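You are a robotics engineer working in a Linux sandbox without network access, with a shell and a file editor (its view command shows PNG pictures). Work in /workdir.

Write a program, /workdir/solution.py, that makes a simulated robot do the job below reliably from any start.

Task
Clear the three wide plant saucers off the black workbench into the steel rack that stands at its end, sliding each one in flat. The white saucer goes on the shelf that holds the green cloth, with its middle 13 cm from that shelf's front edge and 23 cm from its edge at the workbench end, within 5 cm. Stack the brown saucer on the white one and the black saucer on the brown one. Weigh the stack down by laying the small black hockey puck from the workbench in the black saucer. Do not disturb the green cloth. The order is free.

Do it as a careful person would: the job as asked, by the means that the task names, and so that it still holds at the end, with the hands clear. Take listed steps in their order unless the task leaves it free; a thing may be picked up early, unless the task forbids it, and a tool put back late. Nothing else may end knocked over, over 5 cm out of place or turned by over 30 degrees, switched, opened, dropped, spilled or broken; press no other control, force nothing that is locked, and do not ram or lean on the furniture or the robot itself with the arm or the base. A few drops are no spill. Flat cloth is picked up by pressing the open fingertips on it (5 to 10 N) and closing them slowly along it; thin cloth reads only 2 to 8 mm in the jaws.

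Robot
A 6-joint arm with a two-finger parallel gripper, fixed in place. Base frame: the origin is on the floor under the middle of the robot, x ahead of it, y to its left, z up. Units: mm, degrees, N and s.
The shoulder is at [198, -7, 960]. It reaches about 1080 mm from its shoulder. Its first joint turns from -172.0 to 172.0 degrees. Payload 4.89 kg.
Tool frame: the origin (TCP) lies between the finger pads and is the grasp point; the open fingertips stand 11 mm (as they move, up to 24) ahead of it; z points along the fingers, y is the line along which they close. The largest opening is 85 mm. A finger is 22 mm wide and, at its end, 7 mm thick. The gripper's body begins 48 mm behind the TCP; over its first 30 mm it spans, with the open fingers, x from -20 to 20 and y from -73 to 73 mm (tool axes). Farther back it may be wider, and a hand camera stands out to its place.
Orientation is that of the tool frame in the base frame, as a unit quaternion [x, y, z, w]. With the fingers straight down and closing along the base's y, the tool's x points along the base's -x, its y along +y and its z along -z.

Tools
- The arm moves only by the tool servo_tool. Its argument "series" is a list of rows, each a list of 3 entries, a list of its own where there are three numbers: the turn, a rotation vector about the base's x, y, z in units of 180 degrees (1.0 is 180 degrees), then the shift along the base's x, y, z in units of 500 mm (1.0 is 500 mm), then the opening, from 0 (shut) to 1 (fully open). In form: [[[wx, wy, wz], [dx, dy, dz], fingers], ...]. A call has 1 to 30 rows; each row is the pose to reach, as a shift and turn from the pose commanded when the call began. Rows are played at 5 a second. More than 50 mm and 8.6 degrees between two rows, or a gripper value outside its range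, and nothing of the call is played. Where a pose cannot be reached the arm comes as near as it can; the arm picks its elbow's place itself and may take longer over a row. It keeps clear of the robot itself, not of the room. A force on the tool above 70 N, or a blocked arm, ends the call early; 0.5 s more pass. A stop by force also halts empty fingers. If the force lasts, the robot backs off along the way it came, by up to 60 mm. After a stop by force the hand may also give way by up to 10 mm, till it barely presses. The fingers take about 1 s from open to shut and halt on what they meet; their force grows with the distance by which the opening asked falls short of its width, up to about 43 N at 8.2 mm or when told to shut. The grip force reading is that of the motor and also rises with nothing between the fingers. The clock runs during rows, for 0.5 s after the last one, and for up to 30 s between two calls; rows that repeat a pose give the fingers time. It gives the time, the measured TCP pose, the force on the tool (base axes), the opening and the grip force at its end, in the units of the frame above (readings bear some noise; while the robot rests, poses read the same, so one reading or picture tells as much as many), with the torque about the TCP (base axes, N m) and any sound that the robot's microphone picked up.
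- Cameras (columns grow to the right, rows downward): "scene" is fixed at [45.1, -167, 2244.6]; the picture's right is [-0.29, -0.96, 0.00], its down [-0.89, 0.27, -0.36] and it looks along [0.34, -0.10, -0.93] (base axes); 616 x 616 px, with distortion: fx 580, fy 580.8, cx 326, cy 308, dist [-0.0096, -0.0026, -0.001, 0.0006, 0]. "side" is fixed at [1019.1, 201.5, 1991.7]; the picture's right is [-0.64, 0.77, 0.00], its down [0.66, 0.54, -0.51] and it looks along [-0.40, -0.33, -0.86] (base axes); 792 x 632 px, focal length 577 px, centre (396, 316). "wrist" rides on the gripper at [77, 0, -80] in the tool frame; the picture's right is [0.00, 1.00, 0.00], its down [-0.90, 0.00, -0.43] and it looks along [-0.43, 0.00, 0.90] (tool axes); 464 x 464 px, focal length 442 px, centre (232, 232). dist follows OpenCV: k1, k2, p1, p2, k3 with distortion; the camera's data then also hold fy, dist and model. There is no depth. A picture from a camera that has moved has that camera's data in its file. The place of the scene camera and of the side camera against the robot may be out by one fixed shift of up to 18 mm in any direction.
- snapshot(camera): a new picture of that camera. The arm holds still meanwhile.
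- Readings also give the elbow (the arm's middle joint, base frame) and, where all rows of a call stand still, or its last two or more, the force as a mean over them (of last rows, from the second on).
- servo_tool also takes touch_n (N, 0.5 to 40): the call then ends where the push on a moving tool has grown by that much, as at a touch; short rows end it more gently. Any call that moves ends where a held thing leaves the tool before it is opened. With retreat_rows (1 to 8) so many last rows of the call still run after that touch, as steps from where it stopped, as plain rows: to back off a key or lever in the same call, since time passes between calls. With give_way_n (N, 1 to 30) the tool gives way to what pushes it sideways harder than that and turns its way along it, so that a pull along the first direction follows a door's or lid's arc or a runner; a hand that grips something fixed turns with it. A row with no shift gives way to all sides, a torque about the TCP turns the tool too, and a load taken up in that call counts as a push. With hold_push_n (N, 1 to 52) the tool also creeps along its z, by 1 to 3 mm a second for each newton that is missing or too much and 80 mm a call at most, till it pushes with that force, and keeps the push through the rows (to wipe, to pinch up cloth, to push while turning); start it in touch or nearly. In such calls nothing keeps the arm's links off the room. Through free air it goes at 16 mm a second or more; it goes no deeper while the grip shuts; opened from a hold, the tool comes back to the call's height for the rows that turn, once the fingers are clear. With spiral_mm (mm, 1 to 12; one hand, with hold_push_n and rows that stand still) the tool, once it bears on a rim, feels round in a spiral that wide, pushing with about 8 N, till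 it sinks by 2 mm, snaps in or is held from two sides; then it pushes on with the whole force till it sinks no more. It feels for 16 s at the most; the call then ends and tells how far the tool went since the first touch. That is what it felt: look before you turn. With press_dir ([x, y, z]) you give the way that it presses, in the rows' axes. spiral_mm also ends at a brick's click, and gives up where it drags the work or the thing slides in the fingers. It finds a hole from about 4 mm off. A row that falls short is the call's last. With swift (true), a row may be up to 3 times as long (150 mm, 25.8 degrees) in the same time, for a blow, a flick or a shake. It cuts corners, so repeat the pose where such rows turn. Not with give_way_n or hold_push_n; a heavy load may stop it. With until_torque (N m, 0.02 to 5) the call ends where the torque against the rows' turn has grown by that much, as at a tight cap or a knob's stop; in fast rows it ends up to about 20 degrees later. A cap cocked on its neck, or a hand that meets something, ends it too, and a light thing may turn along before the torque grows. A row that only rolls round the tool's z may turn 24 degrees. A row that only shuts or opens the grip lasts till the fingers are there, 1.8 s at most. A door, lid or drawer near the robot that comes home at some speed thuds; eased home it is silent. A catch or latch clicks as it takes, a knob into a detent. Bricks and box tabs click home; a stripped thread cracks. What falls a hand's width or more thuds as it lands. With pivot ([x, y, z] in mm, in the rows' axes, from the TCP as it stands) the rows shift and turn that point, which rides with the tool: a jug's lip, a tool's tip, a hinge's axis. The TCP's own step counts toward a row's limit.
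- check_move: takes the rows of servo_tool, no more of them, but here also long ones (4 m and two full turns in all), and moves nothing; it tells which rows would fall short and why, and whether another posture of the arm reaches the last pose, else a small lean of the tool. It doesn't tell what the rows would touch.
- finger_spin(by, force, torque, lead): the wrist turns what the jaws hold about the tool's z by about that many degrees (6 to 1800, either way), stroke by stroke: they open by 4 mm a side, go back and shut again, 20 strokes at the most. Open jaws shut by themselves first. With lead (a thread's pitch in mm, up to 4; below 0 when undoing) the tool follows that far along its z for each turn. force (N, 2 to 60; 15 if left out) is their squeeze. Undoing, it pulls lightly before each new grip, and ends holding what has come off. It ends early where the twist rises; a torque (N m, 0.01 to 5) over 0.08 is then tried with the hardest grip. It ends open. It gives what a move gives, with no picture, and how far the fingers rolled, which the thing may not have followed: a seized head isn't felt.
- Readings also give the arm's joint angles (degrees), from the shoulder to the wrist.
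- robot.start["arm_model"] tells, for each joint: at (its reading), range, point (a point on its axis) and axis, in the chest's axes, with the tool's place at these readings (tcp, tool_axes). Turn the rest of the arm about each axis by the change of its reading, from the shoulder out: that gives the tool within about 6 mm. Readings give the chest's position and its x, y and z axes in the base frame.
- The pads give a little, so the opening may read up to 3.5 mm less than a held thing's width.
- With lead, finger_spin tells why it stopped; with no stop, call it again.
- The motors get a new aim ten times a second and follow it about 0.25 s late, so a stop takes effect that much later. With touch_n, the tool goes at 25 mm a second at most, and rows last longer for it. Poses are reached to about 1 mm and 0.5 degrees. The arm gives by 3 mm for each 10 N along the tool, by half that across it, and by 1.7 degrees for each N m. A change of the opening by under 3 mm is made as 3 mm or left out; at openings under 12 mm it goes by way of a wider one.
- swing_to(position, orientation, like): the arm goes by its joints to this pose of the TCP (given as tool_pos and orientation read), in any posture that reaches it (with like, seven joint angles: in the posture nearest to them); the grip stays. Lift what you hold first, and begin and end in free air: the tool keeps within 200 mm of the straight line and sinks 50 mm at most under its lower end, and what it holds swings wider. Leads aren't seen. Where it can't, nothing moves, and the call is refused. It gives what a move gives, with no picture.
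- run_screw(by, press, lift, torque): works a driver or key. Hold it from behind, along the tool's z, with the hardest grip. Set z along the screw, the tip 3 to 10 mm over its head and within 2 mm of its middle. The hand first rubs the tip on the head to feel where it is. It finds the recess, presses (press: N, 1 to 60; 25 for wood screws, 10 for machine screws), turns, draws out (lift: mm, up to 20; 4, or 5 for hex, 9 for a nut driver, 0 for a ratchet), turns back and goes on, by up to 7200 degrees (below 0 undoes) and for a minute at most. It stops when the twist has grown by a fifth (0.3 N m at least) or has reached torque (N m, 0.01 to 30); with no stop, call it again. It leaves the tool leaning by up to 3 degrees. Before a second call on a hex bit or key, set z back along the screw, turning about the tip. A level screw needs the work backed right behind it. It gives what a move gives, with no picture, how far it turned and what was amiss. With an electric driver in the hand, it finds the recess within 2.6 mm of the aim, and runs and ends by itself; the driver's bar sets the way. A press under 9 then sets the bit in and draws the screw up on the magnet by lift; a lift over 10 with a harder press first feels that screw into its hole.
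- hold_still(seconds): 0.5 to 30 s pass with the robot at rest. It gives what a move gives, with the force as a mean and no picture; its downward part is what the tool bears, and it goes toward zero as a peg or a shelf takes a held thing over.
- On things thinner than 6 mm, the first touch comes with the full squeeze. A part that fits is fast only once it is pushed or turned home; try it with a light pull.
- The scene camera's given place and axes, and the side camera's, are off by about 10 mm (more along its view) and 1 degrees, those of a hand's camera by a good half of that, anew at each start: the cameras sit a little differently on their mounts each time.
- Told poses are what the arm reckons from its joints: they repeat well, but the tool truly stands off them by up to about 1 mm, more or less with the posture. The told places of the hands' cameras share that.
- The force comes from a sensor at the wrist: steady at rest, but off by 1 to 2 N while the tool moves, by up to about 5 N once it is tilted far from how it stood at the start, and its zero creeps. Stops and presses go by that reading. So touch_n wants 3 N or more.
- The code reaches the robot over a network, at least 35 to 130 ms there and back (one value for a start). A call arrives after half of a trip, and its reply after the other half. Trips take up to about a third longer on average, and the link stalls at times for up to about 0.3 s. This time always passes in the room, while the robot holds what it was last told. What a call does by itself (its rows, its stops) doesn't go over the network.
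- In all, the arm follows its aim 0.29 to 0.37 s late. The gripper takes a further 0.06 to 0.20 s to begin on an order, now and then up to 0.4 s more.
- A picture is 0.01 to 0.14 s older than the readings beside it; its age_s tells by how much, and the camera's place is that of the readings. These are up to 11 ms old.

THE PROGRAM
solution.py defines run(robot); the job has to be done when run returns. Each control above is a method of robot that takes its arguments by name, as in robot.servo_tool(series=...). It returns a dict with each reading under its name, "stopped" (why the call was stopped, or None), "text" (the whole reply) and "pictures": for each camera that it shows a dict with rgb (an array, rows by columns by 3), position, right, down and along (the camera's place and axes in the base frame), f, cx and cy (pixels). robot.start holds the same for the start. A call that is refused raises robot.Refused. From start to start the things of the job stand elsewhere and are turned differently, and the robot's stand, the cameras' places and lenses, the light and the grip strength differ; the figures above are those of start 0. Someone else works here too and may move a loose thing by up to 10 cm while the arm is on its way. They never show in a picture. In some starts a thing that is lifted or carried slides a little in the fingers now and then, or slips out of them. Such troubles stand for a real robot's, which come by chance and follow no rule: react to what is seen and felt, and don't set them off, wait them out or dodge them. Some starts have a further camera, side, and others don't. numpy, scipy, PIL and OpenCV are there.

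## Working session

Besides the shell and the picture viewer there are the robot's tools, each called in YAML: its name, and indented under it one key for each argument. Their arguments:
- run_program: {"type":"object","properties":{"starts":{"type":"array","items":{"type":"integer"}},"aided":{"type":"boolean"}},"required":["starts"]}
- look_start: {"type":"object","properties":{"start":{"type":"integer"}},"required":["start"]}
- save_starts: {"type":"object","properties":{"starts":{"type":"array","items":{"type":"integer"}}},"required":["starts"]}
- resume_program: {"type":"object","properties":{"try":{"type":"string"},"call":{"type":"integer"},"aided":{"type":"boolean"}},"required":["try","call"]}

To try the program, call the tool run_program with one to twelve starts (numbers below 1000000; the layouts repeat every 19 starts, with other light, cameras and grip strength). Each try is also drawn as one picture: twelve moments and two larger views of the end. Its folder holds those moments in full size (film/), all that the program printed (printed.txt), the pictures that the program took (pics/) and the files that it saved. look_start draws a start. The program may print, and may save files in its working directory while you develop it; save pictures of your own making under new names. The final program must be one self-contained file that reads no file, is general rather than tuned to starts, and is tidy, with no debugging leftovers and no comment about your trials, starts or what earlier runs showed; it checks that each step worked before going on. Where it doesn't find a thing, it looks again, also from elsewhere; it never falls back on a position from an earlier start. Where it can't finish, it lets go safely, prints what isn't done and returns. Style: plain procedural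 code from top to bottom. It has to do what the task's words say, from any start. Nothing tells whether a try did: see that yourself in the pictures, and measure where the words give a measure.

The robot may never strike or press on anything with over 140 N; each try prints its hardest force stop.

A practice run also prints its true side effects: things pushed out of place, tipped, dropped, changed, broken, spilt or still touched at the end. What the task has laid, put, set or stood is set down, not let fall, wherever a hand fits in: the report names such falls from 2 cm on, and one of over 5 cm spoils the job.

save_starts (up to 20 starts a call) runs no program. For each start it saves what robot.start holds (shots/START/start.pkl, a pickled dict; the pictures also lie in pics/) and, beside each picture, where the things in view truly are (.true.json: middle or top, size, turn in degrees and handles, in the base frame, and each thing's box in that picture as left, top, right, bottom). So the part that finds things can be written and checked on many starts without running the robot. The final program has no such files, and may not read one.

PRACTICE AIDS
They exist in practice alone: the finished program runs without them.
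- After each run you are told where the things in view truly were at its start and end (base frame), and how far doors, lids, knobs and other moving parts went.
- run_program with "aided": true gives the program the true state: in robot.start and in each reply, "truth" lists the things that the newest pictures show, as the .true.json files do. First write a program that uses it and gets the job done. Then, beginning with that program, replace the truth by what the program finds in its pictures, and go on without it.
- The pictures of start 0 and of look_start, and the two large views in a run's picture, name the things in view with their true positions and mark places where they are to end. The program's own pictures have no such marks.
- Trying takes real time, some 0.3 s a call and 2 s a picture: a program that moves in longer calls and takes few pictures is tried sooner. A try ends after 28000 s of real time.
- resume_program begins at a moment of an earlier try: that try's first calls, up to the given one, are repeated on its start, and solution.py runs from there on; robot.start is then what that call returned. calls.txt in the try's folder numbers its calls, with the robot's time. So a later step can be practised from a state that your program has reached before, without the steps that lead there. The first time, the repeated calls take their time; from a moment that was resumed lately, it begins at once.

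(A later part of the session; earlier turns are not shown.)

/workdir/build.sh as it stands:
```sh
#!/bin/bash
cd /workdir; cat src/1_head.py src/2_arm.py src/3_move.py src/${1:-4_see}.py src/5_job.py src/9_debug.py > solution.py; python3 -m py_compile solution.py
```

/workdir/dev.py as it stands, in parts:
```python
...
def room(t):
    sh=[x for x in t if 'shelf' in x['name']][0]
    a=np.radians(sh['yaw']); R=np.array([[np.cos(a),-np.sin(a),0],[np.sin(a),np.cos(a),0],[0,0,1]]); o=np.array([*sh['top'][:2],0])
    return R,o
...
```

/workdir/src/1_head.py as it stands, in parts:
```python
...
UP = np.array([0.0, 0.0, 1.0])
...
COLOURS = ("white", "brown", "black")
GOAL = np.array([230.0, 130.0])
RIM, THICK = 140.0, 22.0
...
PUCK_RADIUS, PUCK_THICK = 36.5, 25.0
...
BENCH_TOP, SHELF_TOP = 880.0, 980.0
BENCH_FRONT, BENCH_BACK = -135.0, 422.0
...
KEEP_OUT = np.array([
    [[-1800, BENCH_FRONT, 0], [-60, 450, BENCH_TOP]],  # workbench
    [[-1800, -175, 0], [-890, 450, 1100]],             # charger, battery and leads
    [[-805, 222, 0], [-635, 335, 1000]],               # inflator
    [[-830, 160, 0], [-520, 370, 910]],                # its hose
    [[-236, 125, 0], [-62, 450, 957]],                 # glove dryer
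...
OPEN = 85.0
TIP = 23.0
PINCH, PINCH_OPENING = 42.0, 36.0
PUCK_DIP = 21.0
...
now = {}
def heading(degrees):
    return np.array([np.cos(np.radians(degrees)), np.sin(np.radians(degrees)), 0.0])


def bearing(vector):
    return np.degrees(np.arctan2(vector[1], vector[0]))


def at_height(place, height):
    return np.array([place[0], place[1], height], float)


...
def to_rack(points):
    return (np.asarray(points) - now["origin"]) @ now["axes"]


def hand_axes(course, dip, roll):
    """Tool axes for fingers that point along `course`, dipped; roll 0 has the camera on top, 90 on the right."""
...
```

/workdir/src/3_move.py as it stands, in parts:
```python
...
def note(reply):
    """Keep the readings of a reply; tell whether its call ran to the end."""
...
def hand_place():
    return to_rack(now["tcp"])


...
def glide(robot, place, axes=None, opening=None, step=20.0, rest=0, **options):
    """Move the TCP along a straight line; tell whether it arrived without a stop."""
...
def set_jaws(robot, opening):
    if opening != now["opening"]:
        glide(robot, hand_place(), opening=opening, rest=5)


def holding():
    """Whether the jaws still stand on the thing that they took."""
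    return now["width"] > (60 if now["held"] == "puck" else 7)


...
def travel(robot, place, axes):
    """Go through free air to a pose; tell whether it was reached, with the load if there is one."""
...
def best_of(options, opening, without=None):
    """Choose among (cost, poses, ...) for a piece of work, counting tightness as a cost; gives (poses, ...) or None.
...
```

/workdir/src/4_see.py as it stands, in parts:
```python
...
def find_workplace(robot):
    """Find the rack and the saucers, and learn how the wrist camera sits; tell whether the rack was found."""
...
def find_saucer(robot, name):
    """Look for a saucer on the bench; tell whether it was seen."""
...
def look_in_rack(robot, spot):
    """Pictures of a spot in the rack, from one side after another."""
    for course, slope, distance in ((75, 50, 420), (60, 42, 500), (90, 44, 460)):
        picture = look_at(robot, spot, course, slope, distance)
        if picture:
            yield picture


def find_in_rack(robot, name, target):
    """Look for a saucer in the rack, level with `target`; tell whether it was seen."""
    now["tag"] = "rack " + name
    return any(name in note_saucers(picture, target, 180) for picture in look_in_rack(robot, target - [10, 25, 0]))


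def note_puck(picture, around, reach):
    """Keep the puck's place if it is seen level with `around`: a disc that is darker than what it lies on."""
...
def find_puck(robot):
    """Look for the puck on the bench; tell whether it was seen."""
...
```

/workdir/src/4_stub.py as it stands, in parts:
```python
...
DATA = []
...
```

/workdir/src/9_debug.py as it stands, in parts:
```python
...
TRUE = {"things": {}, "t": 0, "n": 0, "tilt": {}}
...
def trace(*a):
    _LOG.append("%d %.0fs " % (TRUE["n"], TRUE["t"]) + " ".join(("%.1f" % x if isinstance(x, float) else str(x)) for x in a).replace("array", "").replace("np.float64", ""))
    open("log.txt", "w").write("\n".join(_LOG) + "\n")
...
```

```bash
cd /workdir && cat src/5_job.py src/9_debug.py
```

```text
# ---------------------------------------------------------------- the saucers

def pinch_depth():
    """How far the fingertips reach over the rim: the saucer thickens inwards, up to its flat foot."""
    return PINCH if now["width"] > THICK - 1.2 else (now["width"] - 9.3) / 0.36


def deepest_seat(course, depth):
    """How far behind an edge a saucer's middle may lie for the lower finger to stay off that surface."""
    return (RIM - depth - 7) * heading(course)[1] - 11 * abs(heading(course)[0])


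def side_room(name, place):
    """How far a saucer lying at `place` on the bench is from the things and furniture beside it."""
    gaps = [np.linalg.norm(np.maximum(np.maximum(low[:2] - place[:2], place[:2] - high[:2]), 0)) - RIM - 6
            for low, high in KEEP_OUT[2:] if low[2] < BENCH_TOP]
    gaps += [np.linalg.norm(other[:2] - place[:2]) - RIM - (PUCK_RADIUS if key == "puck" else RIM - 4)
             for key, other in now["things"].items() if key != name and other[2] < SHELF_TOP]
    return min(gaps)


def pinch_poses(top, course, slant):
    """The poses for pinching a saucer's rim, coming in at a slant: above, before it, on it, lifted."""
    level, turned = hand_axes(course, 0, 90), hand_axes(course - slant / 4, 0, 90)
    along, across = (RIM - PINCH) * heading(slant)[:2]
    way = np.sqrt((RIM + 12 + abs(slant) / 5) ** 2 - across ** 2) - along
    tips = top - heading(course) * (RIM - PINCH) - UP * THICK / 2
    before, on = tips - heading(course + slant) * way - turned[:, 2] * TIP, tips - level[:, 2] * TIP
    return [(before + UP * 55, turned), (before, turned), (on, level), (on + UP * 45, level)]


def choose_pinch(name):
    """The poses for pinching a saucer on the bench, and where it has to lie for them."""
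    top = now["things"][name]
    options = []
    for course, aside, out in itertools.product(range(42, 133, 3), (0, -20, 20, -50, 50, -100, 100), (0, 10, 20)):
        seat = top + [aside, 0, 0]
        seat[1] = min(top[1], BENCH_FRONT + deepest_seat(course, PINCH)) - out
        moved = np.linalg.norm(seat - top)
        if moved < 3:
            seat, moved = top, 0
        elif side_room(name, seat) < 2 or seat[1] < BENCH_FRONT + 55 or seat[0] > -130:
            continue
        cost = moved / 3 + 15 * (moved > 0) + 8 * max(0, -side_room(name, seat)) + abs(course - 90) / 5
        options += [(cost + abs(slant) / 5, pinch_poses(seat, course, slant), seat)
                    for slant in (0, -55, 55) if 10 < course + slant < 170]
    return best_of(options, PINCH_OPENING, name)


def drag(robot, name, to):
    """Slide a saucer by pressing the shut fingertips on its top."""
    top = now["things"][name]
    shift = at_height(to - top, 0)
    options = []
    for course, dip in itertools.product(range(40, 131, 10), (20, 30, 40, 50)):
        axes = hand_axes(course, dip, 0)
        start = top + heading(bearing(shift)) * 20 - axes @ [-11, 0, TIP]
        options.append((abs(dip - 40) / 2 + abs(course - 80) / 10,
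                        [(place, axes) for place in (start + UP * 40, start, start + shift, start + shift + UP * 25)]))
    choice = best_of(options, 0, name)
    if choice is None or not travel(robot, *choice[0][0]):
        return
    start, axes = choice[0][1]
    glide(robot, start + UP * 8, axes, opening=0, step=6, rest=2, touch_n=8)
    glide(robot, start - UP * 6, axes, step=2, touch_n=5)
    trace("drag touch", hand_place() - start)
    if abs(hand_place()[2] - start[2]) < 4:
        glide(robot, hand_place(), axes, rest=3, hold_push_n=9, press_dir=[0, 0, -1])
        glide(robot, hand_place() + shift, axes, step=4, rest=1, hold_push_n=9, press_dir=[0, 0, -1])
    glide(robot, at_height(hand_place(), start[2] + 25), axes)


def take_saucer(robot, name):
    """One try at getting a saucer off the bench; tell whether it is in the hand."""
    for _ in range(6):
        choice = find_saucer(robot, name) and choose_pinch(name)
        trace("pinch", name, now["things"].get(name), choice and (choice[1], bearing(choice[0][2][1][:, 2]), bearing(choice[0][1][1][:, 2])))
        if not choice:
            return False
        (above, before, on, lifted), seat = choice
        if np.array_equal(seat, now["things"][name]):
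            break
        drag(robot, name, seat - [0, 2, 0])
    else:
        return False
    if not travel(robot, *above):
        return False
    if glide(robot, *before, opening=PINCH_OPENING, step=8, rest=1, touch_n=8):
        glide(robot, *on, step=4, touch_n=6)
        set_jaws(robot, 0)
        trace("pinched", hand_place() - on[0], now["width"], now["joints"])
        if pinch_depth() > 28:
            now["held"] = name
            glide(robot, hand_place() + UP * 45, on[1], step=8)
            if holding():
                return True
            now["held"] = None
            glide(robot, *above, opening=PINCH_OPENING)
            return False
        set_jaws(robot, PINCH_OPENING)
        glide(robot, *before, step=10)
    glide(robot, *above)
    return False


def choose_landing(target, level):
    """The poses for setting the held saucer down, short of `target` so that the lower finger is free, and its place."""
    depth = pinch_depth()
    options = []
    for course, skew in itertools.product(range(42, 91, 3), (0, 12, 24, 36)):
        way, axes = heading(course + skew), hand_axes(course, 0, 90)
        back = (depth + 8) / heading(skew)[0] if level else (target[1] - deepest_seat(course, depth)) / way[1]
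        seat = target - way * max(back, 0)
        on = seat - heading(course) * (RIM + TIP - depth) - UP * now["width"] / 2
        off = on - heading(course) * (depth + 10)
        poses = [(place, axes) for place in (on + UP * 40, on, off, off + UP * 50)]
        options.append((back / 5 + abs(course + skew - 75) / 5, poses, seat))
    return best_of(options, 30)


def set_saucer_down(robot, name, target, level):
    """Carry the held saucer flat into the rack and let go of it there; tell whether that was done."""
    for _ in range(3):
        depth, choice = pinch_depth(), choose_landing(target, level)
        trace("landing", name, depth, choice and (choice[1], bearing(choice[0][0][1][:, 2])))
        if choice is None or not travel(robot, *choice[0][0]):
            return False
        if abs(pinch_depth() - depth) < 3:
            break
    (_, (on, axes), off, clear), seat = choice
    glide(robot, on + UP * 10, axes, step=7, touch_n=8)
    glide(robot, on - UP * 5, axes, step=2, touch_n=4)
    trace("landed", hand_place() - on, pinch_depth())
    now["things"][name], now["held"] = seat, None
    set_jaws(robot, 32)
    glide(robot, *off, step=8)
    glide(robot, *clear)
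    return True


def push(robot, name, to):
    """Slide a saucer in the rack by pushing the shut fingertips on its rim; tell whether they could get behind it."""
    top = now["things"][name]
    way = heading(bearing(to - top))
    options = []
    for course, dip in itertools.product(range(39, 121, 3), (0, 15, 30, 45, 60)):
        skew, axes = abs(course - bearing(way)), hand_axes(course, dip, 90)
        corner = 11 * np.clip(way @ axes[:, 0] * 12, -1, 1)
        tip = -way * (RIM + dip / 10) - UP * (9 if dip > 30 else 3) - axes @ [corner, 0, TIP]
        places = top + tip - way * 14 + UP * 45, top + tip - way * 14, to + tip - way * 1.5
        if skew < 40:
            options.append((skew / 2 + abs(dip - 15) / 5, [(place, axes) for place in places]))
    choice = best_of(options, 0, name)
    trace("push", name, top, to, choice and choice[0][0][1][:, 2])
    if choice is None:
        return False
    above, before, end = choice[0]
    set_jaws(robot, 0)
    if not travel(robot, *above):
        return False
    if glide(robot, *before, step=8, touch_n=6):
        glide(robot, *end, step=4, touch_n=12)
        glide(robot, hand_place() - way * 20, step=10)
    glide(robot, hand_place() + UP * 45)
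    return True


def seat_saucer(robot, name, target):
    """Slide the top saucer in the rack until it is seen at `target`."""
    for _ in range(5):
        if not find_in_rack(robot, name, target):
            return False
        if np.linalg.norm(now["things"][name] - target) < 10:
            return True
        if not push(robot, name, target):
            drag(robot, name, target)
    return False


# ---------------------------------------------------------------- the puck

def puck_poses(foot, course):
    """The poses for gripping or releasing the puck that stands at `foot`: back from it, on it, lifted."""
    axes = hand_axes(course, PUCK_DIP, 0)
    on = foot + UP * (4 - (axes @ [-11, 0, 15])[2])
    return [(on - axes[:, 2] * 70 + UP * 15, axes), (on, axes), (on + UP * 40, axes)]


def take_puck(robot):
    """One try at getting the puck off the bench; tell whether it is in the hand."""
    if not find_puck(robot):
        return False
    foot = now["things"]["puck"] - UP * PUCK_THICK
    choice = best_of([(abs(course - 90) / 10, puck_poses(foot, course)) for course in range(20, 151, 5)], OPEN, "puck")
    if choice is None or not travel(robot, *choice[0][0]):
        return False
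    back, on, lifted = choice[0]
    now["tag"] = "puckclose"; snapshot(robot, "wrist")
    glide(robot, *on, step=5, touch_n=6)
    trace("puck approach", hand_place() - on[0], bearing(on[1][:, 2]))
    if np.linalg.norm(hand_place() - on[0]) < 5:
        set_jaws(robot, 0)
        now["held"] = "puck"
        if holding() and glide(robot, *lifted, step=10) and holding():
            return True
        now["held"] = None
    glide(robot, *back, opening=OPEN, step=10)
    return False


def set_puck_down(robot, top):
    """Lay the held puck on the saucer whose middle is at `top`; tell whether that was done."""
    options = [(short + abs(course - 70) / 10, puck_poses(top - heading(course) * short, course)[::-1])
               for course, short in itertools.product(range(42, 100, 3), (0, 10, 20))]
    choice = best_of(options, OPEN, "black")
    if choice is None or not travel(robot, *choice[0][0]):
        return False
    _, (on, axes), back = choice[0]
    now["tag"] = "puckheld"; snapshot(robot, "wrist")
    glide(robot, on - UP * 8, axes, step=2.5, touch_n=4)
    trace("puck landed", hand_place() - on, now["width"])
    now["things"]["puck"], now["held"] = at_height(on, top[2] + PUCK_THICK), None
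    set_jaws(robot, OPEN)
    glide(robot, *back, step=10)
    return True


def run(robot):
    now.update(held=None, opening=OPEN, things={}, doubt=0)
    note(robot.start)
    find_workplace(robot)
    for level, name in enumerate(COLOURS):
        target = at_height(now["things"][COLOURS[level - 1]] if level else GOAL, SHELF_TOP + THICK * (level + 1))
        for _ in range(3):
            if take_saucer(robot, name) and set_saucer_down(robot, name, target, level):
                break
            if now["held"] and holding():
                return trace("STUCK")
            now["held"] = None
        else:
            return trace("FAILED", name)
        trace("seated", seat_saucer(robot, name, target))
    for _ in range(3):
        if take_puck(robot) and set_puck_down(robot, now["things"]["black"]):
            break
        if now["held"] and holding():
            return trace("STUCK")
        now["held"] = None
    find_in_rack(robot, "black", now["things"]["black"])
    trace("DONE")

# ---- development only
import time as _time
np.set_printoptions(precision=1, suppress=True, linewidth=220)
TRUE = {"things": {}, "t": 0, "n": 0, "tilt": {}}
_LOG = []
def trace(*a):
    _LOG.append("%d %.0fs " % (TRUE["n"], TRUE["t"]) + " ".join(("%.1f" % x if isinstance(x, float) else str(x)) for x in a).replace("array", "").replace("np.float64", ""))
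    open("log.txt", "w").write("\n".join(_LOG) + "\n")
def _truth(r, what):
    TRUE["t"] = r.get("time_s", TRUE["t"])
    if "truth" not in r: return
    if "axes" not in TRUE:
        sh = [x for x in r["truth"] if "shelf" in x["name"]][0]
        TRUE["axes"] = Rotation.from_euler("z", sh["yaw"], degrees=True).as_matrix()
        TRUE["origin"] = at_height(sh["top"], 0) + TRUE["axes"] @ [-340, -210, 0]
    xs = [x for x in r["truth"] if x["name"] == "plant saucer"] + [x for x in r["truth"] if "puck" in x["name"]] + [x for x in r["truth"] if "glass cloth" in x["name"]]
    if len(xs) != 5: return
    for k, x in zip(COLOURS + ("puck", "cloth"), xs):
        p = (np.array(x["centre"], float) - TRUE["origin"]) @ TRUE["axes"] + UP * (12.5 if k == "puck" else 11)
        old = TRUE["things"].get(k) if k != "cloth" else TRUE.get("cloth")
        if k == now.get("held") and "tool_pos" in r:
            rel = (np.array(x["centre"], float) - r["tool_pos"]) @ Rotation.from_quat(r["orientation"]).as_matrix()
            if abs(x["tilt"] - TRUE["tilt"].get(k, 0)) > 6: trace("  #tilt", k, what, x["tilt"], "at", p, "rel", rel, "w", r["width"]); TRUE["tilt"][k] = x["tilt"]
            if TRUE.get("relk") == k and np.linalg.norm(rel - TRUE["rel"]) > 4: trace("  #in hand", k, what, TRUE["rel"], "->", rel, "at", p, "tilt", x["tilt"], "w", r["width"], r["stopped"])
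            if TRUE.get("relk") != k or np.linalg.norm(rel - TRUE["rel"]) > 4: TRUE["rel"], TRUE["relk"] = rel, k
        elif old is not None and np.linalg.norm(p - old) > 2.5:
            trace("  #moved", k, what, old, "->", p, "tilt", x.get("tilt"), "hand", (np.array(r.get("tool_pos", now["tcp"])) - TRUE["origin"]) @ TRUE["axes"])
        if k == "cloth": TRUE["cloth"] = p
        else: TRUE["things"][k] = p
    if not now.get("held"): TRUE["relk"] = None
class _Spy:
    def __init__(s, robot): s.r = robot; s.start = robot.start; s.Refused = robot.Refused; _truth(robot.start, "start")
    def __getattr__(s, name):
        def call(**k):
            TRUE["n"] += 1
            r = getattr(s.r, name)(**k); _truth(r, name)
            if r.get("stopped") and "as much as was" not in r["stopped"]: trace("  #stopped", name, r["stopped"])
            return r
        return call
_run = run
def run(robot):
    t = _time.process_time()
    try: _run(_Spy(robot))
    finally:
        import pickle; pickle.dump(DATA, open("data.pkl", "wb"))
        trace("END", {k: v.round().astype(int).tolist() for k, v in TRUE["things"].items()}, "cpu", _time.process_time() - t)
```

```bash
cd /workdir && cat t19.py; echo ------; cat dd.py; echo ------; cat dev.py; echo ------; cat lg.sh; echo -----; cat src/4_stub.py; ls runs | tail -20; ls runs/016* | head -30
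```

```text
import sys,time,itertools
exec(open('t5.py').read().split("if __name__")[0]); exec(open('src/4_see.py').read())
from dd import *
np.set_printoptions(precision=1)
M=pickle.load(open('mounts.pkl','rb')); E={}
def thing_error(*a): return 0
for run,G in itertools.groupby(data(lo=8),key=lambda d:d['run']):
    if run not in M: continue
    G=list(G); now.update(axes=G[0]['axes'],origin=G[0]['origin']); red={}
    for d in G:
        p=remounted(d['pic'],M[run]); tag=d['tag'].split(); jobs=[]
        if tag[0] in('bench','rack'): jobs=[(d['tag'],d['truth'][tag[1]])]
        if tag[0]=='puck' or d['truth']['puck'][2]>1060 and tag[0]=='rack': jobs+=[('puck '+tag[0],d['truth']['puck'])]
        for k,c in jobs:
            r=None
            if 'puck' in k:
                if note_puck(p,c+[33,-41,0],110): r=now['things']['puck']-c
            else:
                for top,shade,pts in discs(p,c+[33,-41,0],150,RIM_SEEN): r=top-c; red.setdefault(k,[]).append(shade[1]); break
            if r is None or np.abs(r).max()>6: print('   BAD',run,k,d['i'],r,np.array(now['dbg']),c)
            E.setdefault(k,[]).append([*(r[:2] if r is not None else [np.nan]*2),*now['dbg']])
    print(run,{k:'%.2f-%.2f'%(min(v),max(v)) for k,v in red.items() if 'white' not in k})
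for k,v in sorted(E.items()):
    v=np.array(v); ok=np.isfinite(v[:,0]); v=v[ok]; print(k,ok.sum(),'/',len(ok),*( [np.percentile(v[:,i]*(100 if i==2 else 1),[0,50,100]) for i in range(5)] if len(v) else []))
------
import pickle,glob,numpy as np,cv2
def data(tag=None,runs='runs/*/data.pkl',lo=0):
    out=[]
    for f in sorted(glob.glob(runs)):
        if int(f.split('/')[1][:3])<lo: continue
        for i,d in enumerate(pickle.load(open(f,'rb'))):
            if d['cam']=='wrist' and (tag is None or (d['tag'] or '').startswith(tag)):
                d['run']=f.split('/')[1]; d['i']=i; d['pic']={k:(np.array(v) if k!='f' else v) for k,v in d['pic'].items()}; out.append(d)
    return out
def sheet(ims,cols,size,labels=None,out='a.png',gamma=0.8):
    T=[]
    for i,im in enumerate(ims):
        im=cv2.resize(im,(size,int(size*im.shape[0]/im.shape[1])),interpolation=cv2.INTER_AREA); im=np.uint8(255*(im/255.)**gamma)
        if im.ndim==2: im=np.dstack([im]*3)
        if labels: cv2.putText(im,labels[i],(2,12),0,.4,(255,0,255))
        T.append(im)
    while len(T)%cols: T.append(T[0]*0)
    cv2.imwrite(out,np.vstack([np.hstack(T[i:i+cols]) for i in range(0,len(T),cols)])[...,::-1])
------
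import pickle,json,numpy as np,cv2
from PIL import Image
def load(s):
    d=pickle.load(open(f'/workdir/shots/{s}/start.pkl','rb'))
    t=json.load(open(f'/workdir/shots/{s}/pics/000_scene.true.json'))['things']
    return d,t
def room(t):
    sh=[x for x in t if 'shelf' in x['name']][0]
    a=np.radians(sh['yaw']); R=np.array([[np.cos(a),-np.sin(a),0],[np.sin(a),np.cos(a),0],[0,0,1]]); o=np.array([*sh['top'][:2],0])
    return R,o
def proj(c,P):
    d=np.asarray(P,float)-np.array(c['position']); z=d@np.array(c['along']); x=d@np.array(c['right'])/z; y=d@np.array(c['down'])/z
    if c.get('dist') is not None:
        k1,k2,p1,p2,k3=c['dist']; r=x*x+y*y; g=1+k1*r+k2*r*r+k3*r**3
        x,y=x*g+2*p1*x*y+p2*(r+2*x*x),y*g+p1*(r+2*y*y)+2*p2*x*y
    return np.stack([c['f']*x+c['cx'],c.get('fy',c['f'])*y+c['cy']],-1)
def rect(c,R,o,z,u0,u1,v0,v1,s=1,gamma=0.6,grid=100):
    U,V=np.meshgrid(np.arange(u0,u1,s),np.arange(v1,v0,-s))
    P=np.stack([U,V,0*U+z],-1)@R.T+o
    p=proj(c,P).astype(np.float32)
    im=cv2.remap(c['rgb'],p[...,0],p[...,1],cv2.INTER_CUBIC)
    im=(255*(im/255.)**gamma).astype(np.uint8)
    if grid:
      for u in range(int(np.ceil(u0/grid))*grid,u1,grid):
        for v in range(int(np.ceil(v0/grid))*grid,v1,grid):
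            q=(int((u-u0)/s),int((v1-v)/s)); cv2.drawMarker(im,q,(0,255,0),cv2.MARKER_CROSS,7)
            if v==int(np.ceil(v0/grid))*grid+grid: cv2.putText(im,str(u),q,0,0.4,(255,0,255))
            if u==int(np.ceil(u0/grid))*grid: cv2.putText(im,str(v),q,0,0.4,(255,0,255))
    return im
------
#!/bin/bash
# lg.sh N [pattern]: logs of the last N runs
for d in $(ls -d /workdir/runs/*/ | tail -${1:-1}); do echo "== $(basename $d)"; grep -E "${2:-.}" $d/log.txt | cut -c1-${3:-200}; done
-----

import pickle
def snapshot(robot, cam):
    r = robot.snapshot(camera=cam)
    DATA.append(dict(pic=r["pictures"][cam], cam=cam, tag=now.get("tag"), truth=true_things(), tcp=now["tcp"], quat=now["turn"].as_quat(), width=now["width"], axes=now["axes"], origin=now["origin"]))
    return r["pictures"][cam]
DATA = []
def true_things():
    return {k: v.copy() for k, v in TRUE["things"].items()}
def find_workplace(robot):
    now["axes"], now["origin"] = TRUE["axes"], TRUE["origin"]
    now["things"] = true_things()
    now["doubt"] = 35
    for tag, *view in [("rackend", np.array([150, 130, SHELF_TOP]), 52, 46, 560, 0), ("rackfront", np.array([220, 90, SHELF_TOP]), 72, 45, 560, 0),
                       ("cal", np.array([-250, 0, 900]), 80, 62, 540, 70), ("cal", np.array([-450, 0, 900]), 110, 62, 400, -70), ("cal", np.array([-600, 0, 900]), 100, 62, 560, 0)]:
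        now["tag"] = tag
        pic = look_at(robot, *view)
        trace(tag, pic and to_rack(pic["position"]))
        now["doubt"] = 0
def find_saucer(robot, name):
    now["tag"] = "bench " + name
    if look_at(robot, now["things"][name] - [0, 20, 0], 90, 74, 500) is None: trace("NO LOOK")
    now["things"][name] = true_things()[name]
    return abs(now["things"][name][2] - 902) < 5
def find_in_rack(robot, name, target):
    now["tag"] = "rack " + name
    if look_at(robot, target - [10, 20, 0], 70, 45, 520) is None: trace("NO LOOK")
    now["things"].update({k: v for k, v in true_things().items() if v[2] > 990})
    return abs(now["things"][name][2] - target[2]) < 5
def find_puck(robot):
    now["tag"] = "puck"
    if look_at(robot, np.array([-350, 240, 900.]), 90, 58, 500) is None: trace("NO LOOK")
    now["things"]["puck"] = true_things()["puck"]
    return True

008_start20
008_start26
008_start27
008_start30
008_start33
009_start27
009_start30
009_start33
010_start27
011_start19
011_start21
011_start24
011_start26
011_start30
011_start35
012_start27
013_start30
014_start30
015_start8
016_start30
calls.txt
data.pkl
film
film.png
log.txt
pics
printed.txt
solution.py
```

```bash
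cd /workdir && sed -i "s/now.update(axes=G\[0\]\['axes'\],origin=G\[0\]\['origin'\])/now.update(axes=G[0]['axes'],origin=G[0]['origin'],things={})/" t19.py && time python3 t19.py 2>&1 | tail -70 | cut -c1-220
```

```text
008_start19 {}
008_start20 {'bench brown': '0.33-0.33', 'rack brown': '0.37-0.38', 'bench black': '0.17-0.17', 'rack black': '0.19-0.19'}
008_start26 {}
008_start27 {'bench brown': '0.27-0.27', 'rack brown': '0.29-0.29', 'bench black': '0.09-0.09', 'rack black': '0.09-0.09'}
008_start30 {}
   BAD 008_start33 rack black 19 [-6.5 -0.6  0. ] [  0.7  37.  146.5] [ 233.9  135.  1046. ]
008_start33 {'bench brown': '0.36-0.36', 'rack brown': '0.38-0.39', 'bench black': '0.15-0.15', 'rack black': '0.18-0.19'}
009_start27 {'bench brown': '0.25-0.27', 'rack brown': '0.27-0.29', 'bench black': '0.10-0.10', 'rack black': '0.08-0.10'}
009_start30 {}
   BAD 009_start33 rack black 14 None [  0.3  15.  143. ] [ 213.4   80.6 1046. ]
   BAD 009_start33 rack black 18 [-6.4 -0.4  0. ] [  0.7  41.  146.7] [ 225.4  129.4 1046. ]
009_start33 {'bench brown': '0.34-0.36', 'rack brown': '0.39-0.39', 'bench black': '0.16-0.16', 'rack black': '0.18-0.19'}
011_start19 {'bench brown': '0.25-0.27', 'rack brown': '0.30-0.30', 'bench black': '0.08-0.09', 'rack black': '0.08-0.10'}
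   BAD 011_start21 rack black 18 [-7.1 -2.7  0. ] [  0.6  36.  147. ] [ 226.2  134.3 1046. ]
   BAD 011_start21 rack black 22 [-7.7 -1.9  0. ] [  0.6  48.  147. ] [ 226.9  133.6 1046. ]
011_start21 {'bench brown': '0.33-0.38', 'rack brown': '0.38-0.38', 'bench black': '0.16-0.16', 'rack black': '0.19-0.20'}
011_start24 {'bench brown': '0.30-0.33', 'rack brown': '0.36-0.37', 'bench black': '0.15-0.15', 'rack black': '0.16-0.20'}
   BAD 011_start26 rack brown 12 [-6.4 -1.3  0. ] [  0.7  55.  146.6] [ 221.9   69.3 1024. ]
   BAD 011_start26 rack brown 13 [-6.4  0.2  0. ] [  0.6  47.  147. ] [ 229.7  130.8 1024. ]
   BAD 011_start26 rack black 17 [-7.5  1.3  0. ] [  0.7  35.  147. ] [ 229.   131.5 1046. ]
011_start26 {'bench brown': '0.31-0.37', 'rack brown': '0.39-0.39', 'bench black': '0.16-0.16', 'rack black': '0.18-0.19'}
011_start30 {}
011_start35 {'bench brown': '0.33-0.34', 'rack brown': '0.39-0.40', 'bench black': '0.16-0.16', 'rack black': '0.19-0.21'}
013_start30 {'bench brown': '0.19-0.21'}
016_start30 {'bench brown': '0.19-0.21', 'rack brown': '0.27-0.27', 'bench black': '0.04-0.04', 'rack black': '0.06-0.07'}
bench black 17 / 17 [-2.   0.4  1.7] [-0.2  0.8  4. ] [80.6 89.8 95.1] [ 99. 105. 112.] [144.4 144.6 145.1]
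bench brown 23 / 23 [-1.5  0.3  1.8] [-0.8  0.7  2.7] [91.7 97.5 99.8] [112. 118. 120.] [144.7 144.9 145.1]
bench white 38 / 38 [-1.1  0.3  3. ] [-1.   0.6  2.8] [86.4 95.9 99.4] [ 99.  110.5 119. ] [145.4 146.3 146.8]
puck puck 16 / 16 [-2.3 -0.6  1.7] [-2.8  0.5  3. ] [47.3 69.7 99.6] [ 89.  95. 119.] [37.1 37.7 38.5]
puck rack 9 / 9 [-1.9  0.6  3.7] [-2.2  0.1  2.1] [62.2 72.5 78.2] [ 91.  99. 104.] [36.6 36.9 37.5]
rack black 33 / 34 [-7.7 -3.1  2.8] [-2.9  0.5  3.2] [ 63.2  69.7 100. ] [35. 42. 72.] [143.  145.6 147. ]
rack brown 22 / 22 [-6.4 -0.3  4.2] [-3.2 -0.1  3. ] [ 63.1  72.9 100. ] [46. 53. 79.] [143.  144.3 147. ]
rack white 25 / 25 [-1.5  0.7  4.8] [-1.3  1.3  2.8] [67.8 94.5 99.3] [ 67. 107. 115.] [146.1 146.7 147. ]
real	0m17.247s
user	0m16.155s
sys	0m1.670s
```

```bash
cd /workdir && cp src/5_job.py src/5_job.old && cat > src/5_job.py <<'EOF'

# ---------------------------------------------------------------- putting down

def lower(robot, on, axes):
    """Lower the held thing until it touches; gives how far above the pose `on` that is."""
    if glide(robot, on + UP * 12, axes, step=7, touch_n=8):
        glide(robot, on - UP * 7, axes, step=2, touch_n=4)
    trace("lowered", now["held"], hand_place() - on, now["width"])
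    return hand_place()[2] - on[2]


def let_go(robot, top, away):
    """Release the held thing, which now lies at `top`, and leave it by the given poses."""
    name, now["held"] = now["held"], None
    now["things"][name] = top
    set_jaws(robot, OPEN if name == "puck" else 32)
    for pose in away:
        glide(robot, *pose, step=10)


def put_back(robot):
    """Return the held thing to where it was taken; tell whether the hand is empty."""
    lifted, on, *away = now["taken"][::-1]
    if now["held"] and holding() and travel(robot, *lifted):
        lower(robot, *on)
        let_go(robot, now["things"][now["held"]], away)
    if not holding():
        now["held"] = None
    return not now["held"]


# ---------------------------------------------------------------- the saucers

def pinch_depth():
    """How far the fingertips reach over the rim: the saucer thickens inwards, up to its flat foot."""
    return PINCH if now["width"] > THICK - 1.2 else (now["width"] - 9.3) / 0.36


def deepest_seat(course, depth):
    """How far behind an edge a saucer's middle may lie for the lower finger to stay off that surface."""
    return (RIM - depth - 7) * heading(course)[1] - 11 * abs(heading(course)[0])


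def side_room(name, place):
    """How far a saucer lying at `place` on the bench is from the things and furniture beside it."""
    gaps = [np.linalg.norm(np.maximum(np.maximum(low[:2] - place[:2], place[:2] - high[:2]), 0)) - RIM - 6
            for low, high in KEEP_OUT[2:] if low[2] < BENCH_TOP]
    gaps += [np.linalg.norm(other[:2] - place[:2]) - RIM - (PUCK_RADIUS if key == "puck" else RIM - 4)
             for key, other in now["things"].items() if key != name and other[2] < SHELF_TOP]
    return min(gaps)


def pinch_poses(top, course, slant):
    """The poses for pinching a saucer's rim, coming in at a slant: above, before it, on it, lifted."""
    level, turned = hand_axes(course, 0, 90), hand_axes(course - slant / 4, 0, 90)
    along, across = (RIM - PINCH) * heading(slant)[:2]
    way = np.sqrt((RIM + 12 + abs(slant) / 5) ** 2 - across ** 2) - along
    tips = top - heading(course) * (RIM - PINCH) - UP * THICK / 2
    before, on = tips - heading(course + slant) * way - turned[:, 2] * TIP, tips - level[:, 2] * TIP
    return [(before + UP * 55, turned), (before, turned), (on, level), (on + UP * 45, level)]


def choose_pinch(name):
    """The poses for pinching a saucer on the bench, and where it has to lie for them."""
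    top = now["things"][name]
    options = []
    for course, aside, out in itertools.product(range(42, 133, 3), (0, -20, 20, -50, 50, -100, 100), (0, 10, 20)):
        seat = top + [aside, 0, 0]
        seat[1] = min(top[1], BENCH_FRONT + deepest_seat(course, PINCH)) - out
        moved = np.linalg.norm(seat - top)
        if moved < 3:
            seat, moved = top, 0
        elif side_room(name, seat) < 2 or seat[1] < BENCH_FRONT + 55 or seat[0] > -130:
            continue
        cost = moved / 3 + 15 * (moved > 0) + 8 * max(0, -side_room(name, seat)) + abs(course - 90) / 5
        options += [(cost + abs(slant) / 5, pinch_poses(seat, course, slant), seat)
                    for slant in (0, -55, 55) if 10 < course + slant < 170]
    return best_of(options, PINCH_OPENING, name)


def drag(robot, name, to):
    """Slide a saucer by pressing the shut fingertips on its top."""
    top = now["things"][name]
    shift = at_height(to - top, 0)
    options = []
    for course, dip in itertools.product(range(40, 131, 10), (20, 30, 40, 50)):
        axes = hand_axes(course, dip, 0)
        start = top + heading(bearing(shift)) * 20 - axes @ [-11, 0, TIP]
        options.append((abs(dip - 40) / 2 + abs(course - 80) / 10,
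                        [(place, axes) for place in (start + UP * 40, start, start + shift, start + shift + UP * 25)]))
    choice = best_of(options, 0, name)
    trace("drag", name, top, to, bool(choice))
    if choice is None or not travel(robot, *choice[0][0]):
        return
    start, axes = choice[0][1]
    if glide(robot, start + UP * 8, axes, opening=0, step=6, rest=2, touch_n=8):
        glide(robot, start - UP * 6, axes, step=2, touch_n=5)
    trace("drag touch", hand_place() - start)
    if abs(hand_place()[2] - start[2]) < 4:
        glide(robot, hand_place(), axes, rest=3, hold_push_n=9, press_dir=[0, 0, -1])
        glide(robot, hand_place() + shift, axes, step=4, rest=1, hold_push_n=9, press_dir=[0, 0, -1])
    glide(robot, at_height(hand_place(), max(start[2] + 25, hand_place()[2] + 10)), axes)


def take_saucer(robot, name):
    """One try at getting a saucer off the bench; tell whether it is in the hand."""
    for _ in range(6):
        choice = find_saucer(robot, name) and choose_pinch(name)
        trace("pinch", name, now["things"].get(name), choice and (choice[1], bearing(choice[0][2][1][:, 2]), bearing(choice[0][1][1][:, 2])))
        if not choice:
            return False
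        now["taken"], seat = choice
        if np.array_equal(seat, now["things"][name]):
            break
        drag(robot, name, seat - [0, 2, 0])
    else:
        return False
    above, before, on, lifted = now["taken"]
    if not travel(robot, *above):
        return False
    if glide(robot, *before, opening=PINCH_OPENING, step=8, rest=1, touch_n=8):
        unloaded = now["moment"] @ now["turn"].apply(UP)
        glide(robot, *on, step=4, touch_n=6)
        set_jaws(robot, 0)
        trace("pinched", hand_place() - on[0], now["width"])
        if pinch_depth() > 30:
            now["held"], now["taken"] = name, [above, before, (hand_place(), on[1]), (hand_place() + UP * 45, on[1])]
            glide(robot, *now["taken"][3], step=8, rest=1)
            trace("lifted", now["width"], (now["moment"] @ now["turn"].apply(UP) - unloaded) * 1000)
            # A saucer that is held off its middle twists the fingers.
            if holding() and abs(now["moment"] @ now["turn"].apply(UP) - unloaded) < 0.05:
                return True
            put_back(robot)
            return False
        set_jaws(robot, PINCH_OPENING)
        glide(robot, *before, step=10)
    glide(robot, *above)
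    return False


def choose_landing(target, spare):
    """The poses for setting the held saucer down, short of `target` so that the lower finger is free, and its place."""
    depth = pinch_depth()
    options = []
    for course, skew in itertools.product(range(42, 91, 3), (0, 12, 24, 36)):
        way, axes = heading(course + skew), hand_axes(course, 0, 90)
        if target[2] > SHELF_TOP + 1.5 * THICK:
            back = (depth + 8) / heading(skew)[0] + spare
        else:
            back = (target[1] - deepest_seat(course, depth)) / way[1] + spare
        seat = target - way * max(back, 0)
        on = seat - heading(course) * (RIM + TIP - depth) - UP * now["width"] / 2
        off = on - heading(course) * (depth + 10)
        poses = [(place, axes) for place in (on + UP * 40, on, off, off + UP * 50)]
        options.append((back / 5 + abs(course + skew - 75) / 5, poses, seat))
    return best_of(options, 30)


def set_saucer_down(robot, target):
    """Carry the held saucer flat into the rack and let go of it there."""
    spare = 0
    for _ in range(6):
        depth, choice = pinch_depth(), choose_landing(target, spare)
        trace("landing", now["held"], depth, choice and (choice[1], bearing(choice[0][0][1][:, 2])))
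        if choice is None or not travel(robot, *choice[0][0]):
            return
        (over, on, *away), seat = choice
        if abs(pinch_depth() - depth) < 3:
            # An early touch may be the lower finger's, which then needs more room.
            if lower(robot, *on) < 4 or spare > 30:
                return let_go(robot, seat, away)
            glide(robot, *over, step=10)
            spare += 20


def push(robot, name, to):
    """Slide a saucer in the rack by pushing the shut fingertips on its rim; tell whether they could get behind it."""
    top = now["things"][name]
    way = heading(bearing(to - top))
    options = []
    for course, dip in itertools.product(range(39, 121, 3), (0, 15, 30, 45, 60)):
        skew, axes = abs(course - bearing(way)), hand_axes(course, dip, 90)
        corner = 11 * np.clip(way @ axes[:, 0] * 12, -1, 1)
        tip = -way * (RIM + dip / 10) - UP * (9 if dip > 30 else 3) - axes @ [corner, 0, TIP]
        before, end = top + tip - way * 14, to + tip - way * 1.5
        if skew < 40:
            options.append((skew / 2 + abs(dip - 15) / 5,
                            [(place, axes) for place in (before + UP * 45, before, end, end - way * 20 + UP * 45)]))
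    choice = best_of(options, 0, name)
    trace("push", name, top, to, choice and choice[0][0][1][:, 2])
    if choice is None:
        return False
    above, before, end, _ = choice[0]
    set_jaws(robot, 0)
    if not travel(robot, *above):
        return False
    if glide(robot, *before, step=8, touch_n=6):
        glide(robot, *end, step=4, touch_n=12)
        glide(robot, hand_place() - way * 20, step=10)
    glide(robot, at_height(hand_place(), above[0][2]))
    return True


def place_for(name):
    """Where the middle of a saucer's top belongs: at the goal, or over the saucer below."""
    level = COLOURS.index(name)
    return at_height(now["things"][COLOURS[level - 1]] if level else GOAL, SHELF_TOP + THICK * (level + 1))


def seat_saucer(robot, name, tolerance):
    """Slide the top saucer in the rack to its place; tell whether it is seen there."""
    for _ in range(6):
        if not find_in_rack(robot, name, place_for(name)):
            return False
        if np.linalg.norm(now["things"][name] - place_for(name)) < tolerance:
            return True
        if not push(robot, name, place_for(name)):
            drag(robot, name, place_for(name))
        tolerance += 2
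    return False


def shelve_saucer(robot, name):
    """Bring a saucer from the bench to its place in the stack; tell whether it is seen there."""
    for _ in range(5):
        if take_saucer(robot, name):
            set_saucer_down(robot, place_for(name))
        if not put_back(robot):
            return False
        if (name not in now["things"] or now["things"][name][2] > SHELF_TOP) and seat_saucer(robot, name, 12):
            return True
    return False


# ---------------------------------------------------------------- the puck

def puck_poses(foot, course):
    """The poses for gripping or releasing the puck that stands at `foot`: back from it, on it, lifted."""
    axes = hand_axes(course, PUCK_DIP, 0)
    on = foot + UP * (4 - (axes @ [-11, 0, 15])[2])
    return [(on - axes[:, 2] * 70 + UP * 15, axes), (on, axes), (on + UP * 40, axes)]


def take_puck(robot):
    """One try at getting the puck off the bench; tell whether it is in the hand."""
    if not find_puck(robot):
        return False
    foot = now["things"]["puck"] - UP * PUCK_THICK
    choice = best_of([(abs(course - 90) / 10, puck_poses(foot, course)) for course in range(20, 151, 5)], OPEN, "puck")
    if choice is None or not travel(robot, *choice[0][0]):
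        return False
    back, on, lifted = now["taken"] = choice[0]
    if glide(robot, *on, step=5, touch_n=6):
        set_jaws(robot, 0)
        trace("puck gripped", bearing(on[1][:, 2]), now["width"])
        if now["width"] > 2 * PUCK_RADIUS - 5:
            now["held"] = "puck"
            glide(robot, *lifted, step=10)
            return holding()
        set_jaws(robot, OPEN)
    glide(robot, *back, step=10)
    return False


def set_puck_down(robot, top):
    """Lay the held puck on the saucer whose middle is at `top`."""
    options = [(short + abs(course - 70) / 10, puck_poses(top - heading(course) * short, course)[::-1])
               for course, short in itertools.product(range(42, 100, 3), (0, 10, 20))]
    choice = best_of(options, OPEN, "black")
    if choice and travel(robot, *choice[0][0]):
        _, (on, axes), back = choice[0]
        if lower(robot, on, axes) > 3:
            # A puck that hangs askew in the fingers touches early; a light press sets it flat.
            glide(robot, on, axes, step=2, touch_n=10)
        let_go(robot, at_height(on, top[2] + PUCK_THICK), [back])


def puck_in_saucer(robot):
    """Tell whether the puck is seen lying in the black saucer."""
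    top = now["things"]["black"]
    return (any(note_puck(picture, top + UP * PUCK_THICK, RIM) for picture in look_in_rack(robot, top - [10, 25, 0]))
            and np.linalg.norm((now["things"]["puck"] - top)[:2]) < RIM - PUCK_RADIUS)


def weigh_down(robot):
    """Lay the puck in the black saucer; tell whether it is seen there, with the saucer still in its place."""
    for _ in range(5):
        if take_puck(robot):
            set_puck_down(robot, now["things"]["black"])
        if not put_back(robot):
            return False
        if "puck" not in now["things"] or now["things"]["puck"][2] > SHELF_TOP:
            if seat_saucer(robot, "black", 22) and puck_in_saucer(robot):
                return True
    return False


# ---------------------------------------------------------------- the job

def run(robot):
    now.update(held=None, taken=[None, None], opening=OPEN, things={}, mount=np.zeros(6), tint=0.24, doubt=60)
    note(robot.start)
    to_do = [f"the {name} saucer" for name in COLOURS] + ["the puck"]
    if find_workplace(robot):
        for name in COLOURS:
            if not shelve_saucer(robot, name):
                break
            to_do.pop(0)
        else:
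            if weigh_down(robot):
                to_do.pop(0)
    else:
        print("The rack was not found.")
    trace("RESULT", to_do)
    print("Not in place: " + ", ".join(to_do) + "." if to_do else "The saucers are stacked in the rack, with the puck on top.")
EOF
python3 - <<'EOF'
import re
p='/workdir/src/9_debug.py'; s=open(p).read()
s=s.replace('''class _Spy:''','''DATA = []
def _true(p):
    return to_rack(np.asarray(p) @ TRUE["axes"].T + TRUE["origin"])
def frame_error():
    if "axes" not in TRUE: return ""
    return np.array([_true([x, y, 0])[:2] - [x, y] for x, y in ((230, 130), (-450, -135))]).ravel()
def thing_error(name, top):
    return top - _true(TRUE["things"][name]) if name in TRUE["things"] else ""
class _Spy:''')
s=s.replace('''            if r.get("stopped") and''','''            if name == "snapshot":
                DATA.append(dict(pic=r["pictures"][k["camera"]], cam=k["camera"], tag=now.get("tag"), truth={a: b.copy() for a, b in TRUE["things"].items()}, axes=TRUE.get("axes", now["axes"]), origin=TRUE.get("origin", now["origin"]), own=(now["axes"], now["origin"]), mount=now["mount"], things=dict(now["things"]), tint=now["tint"]))
            if r.get("stopped") and''')
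open(p,'w').write(s)
EOF
./build.sh && echo ok
```

```text
ok
```

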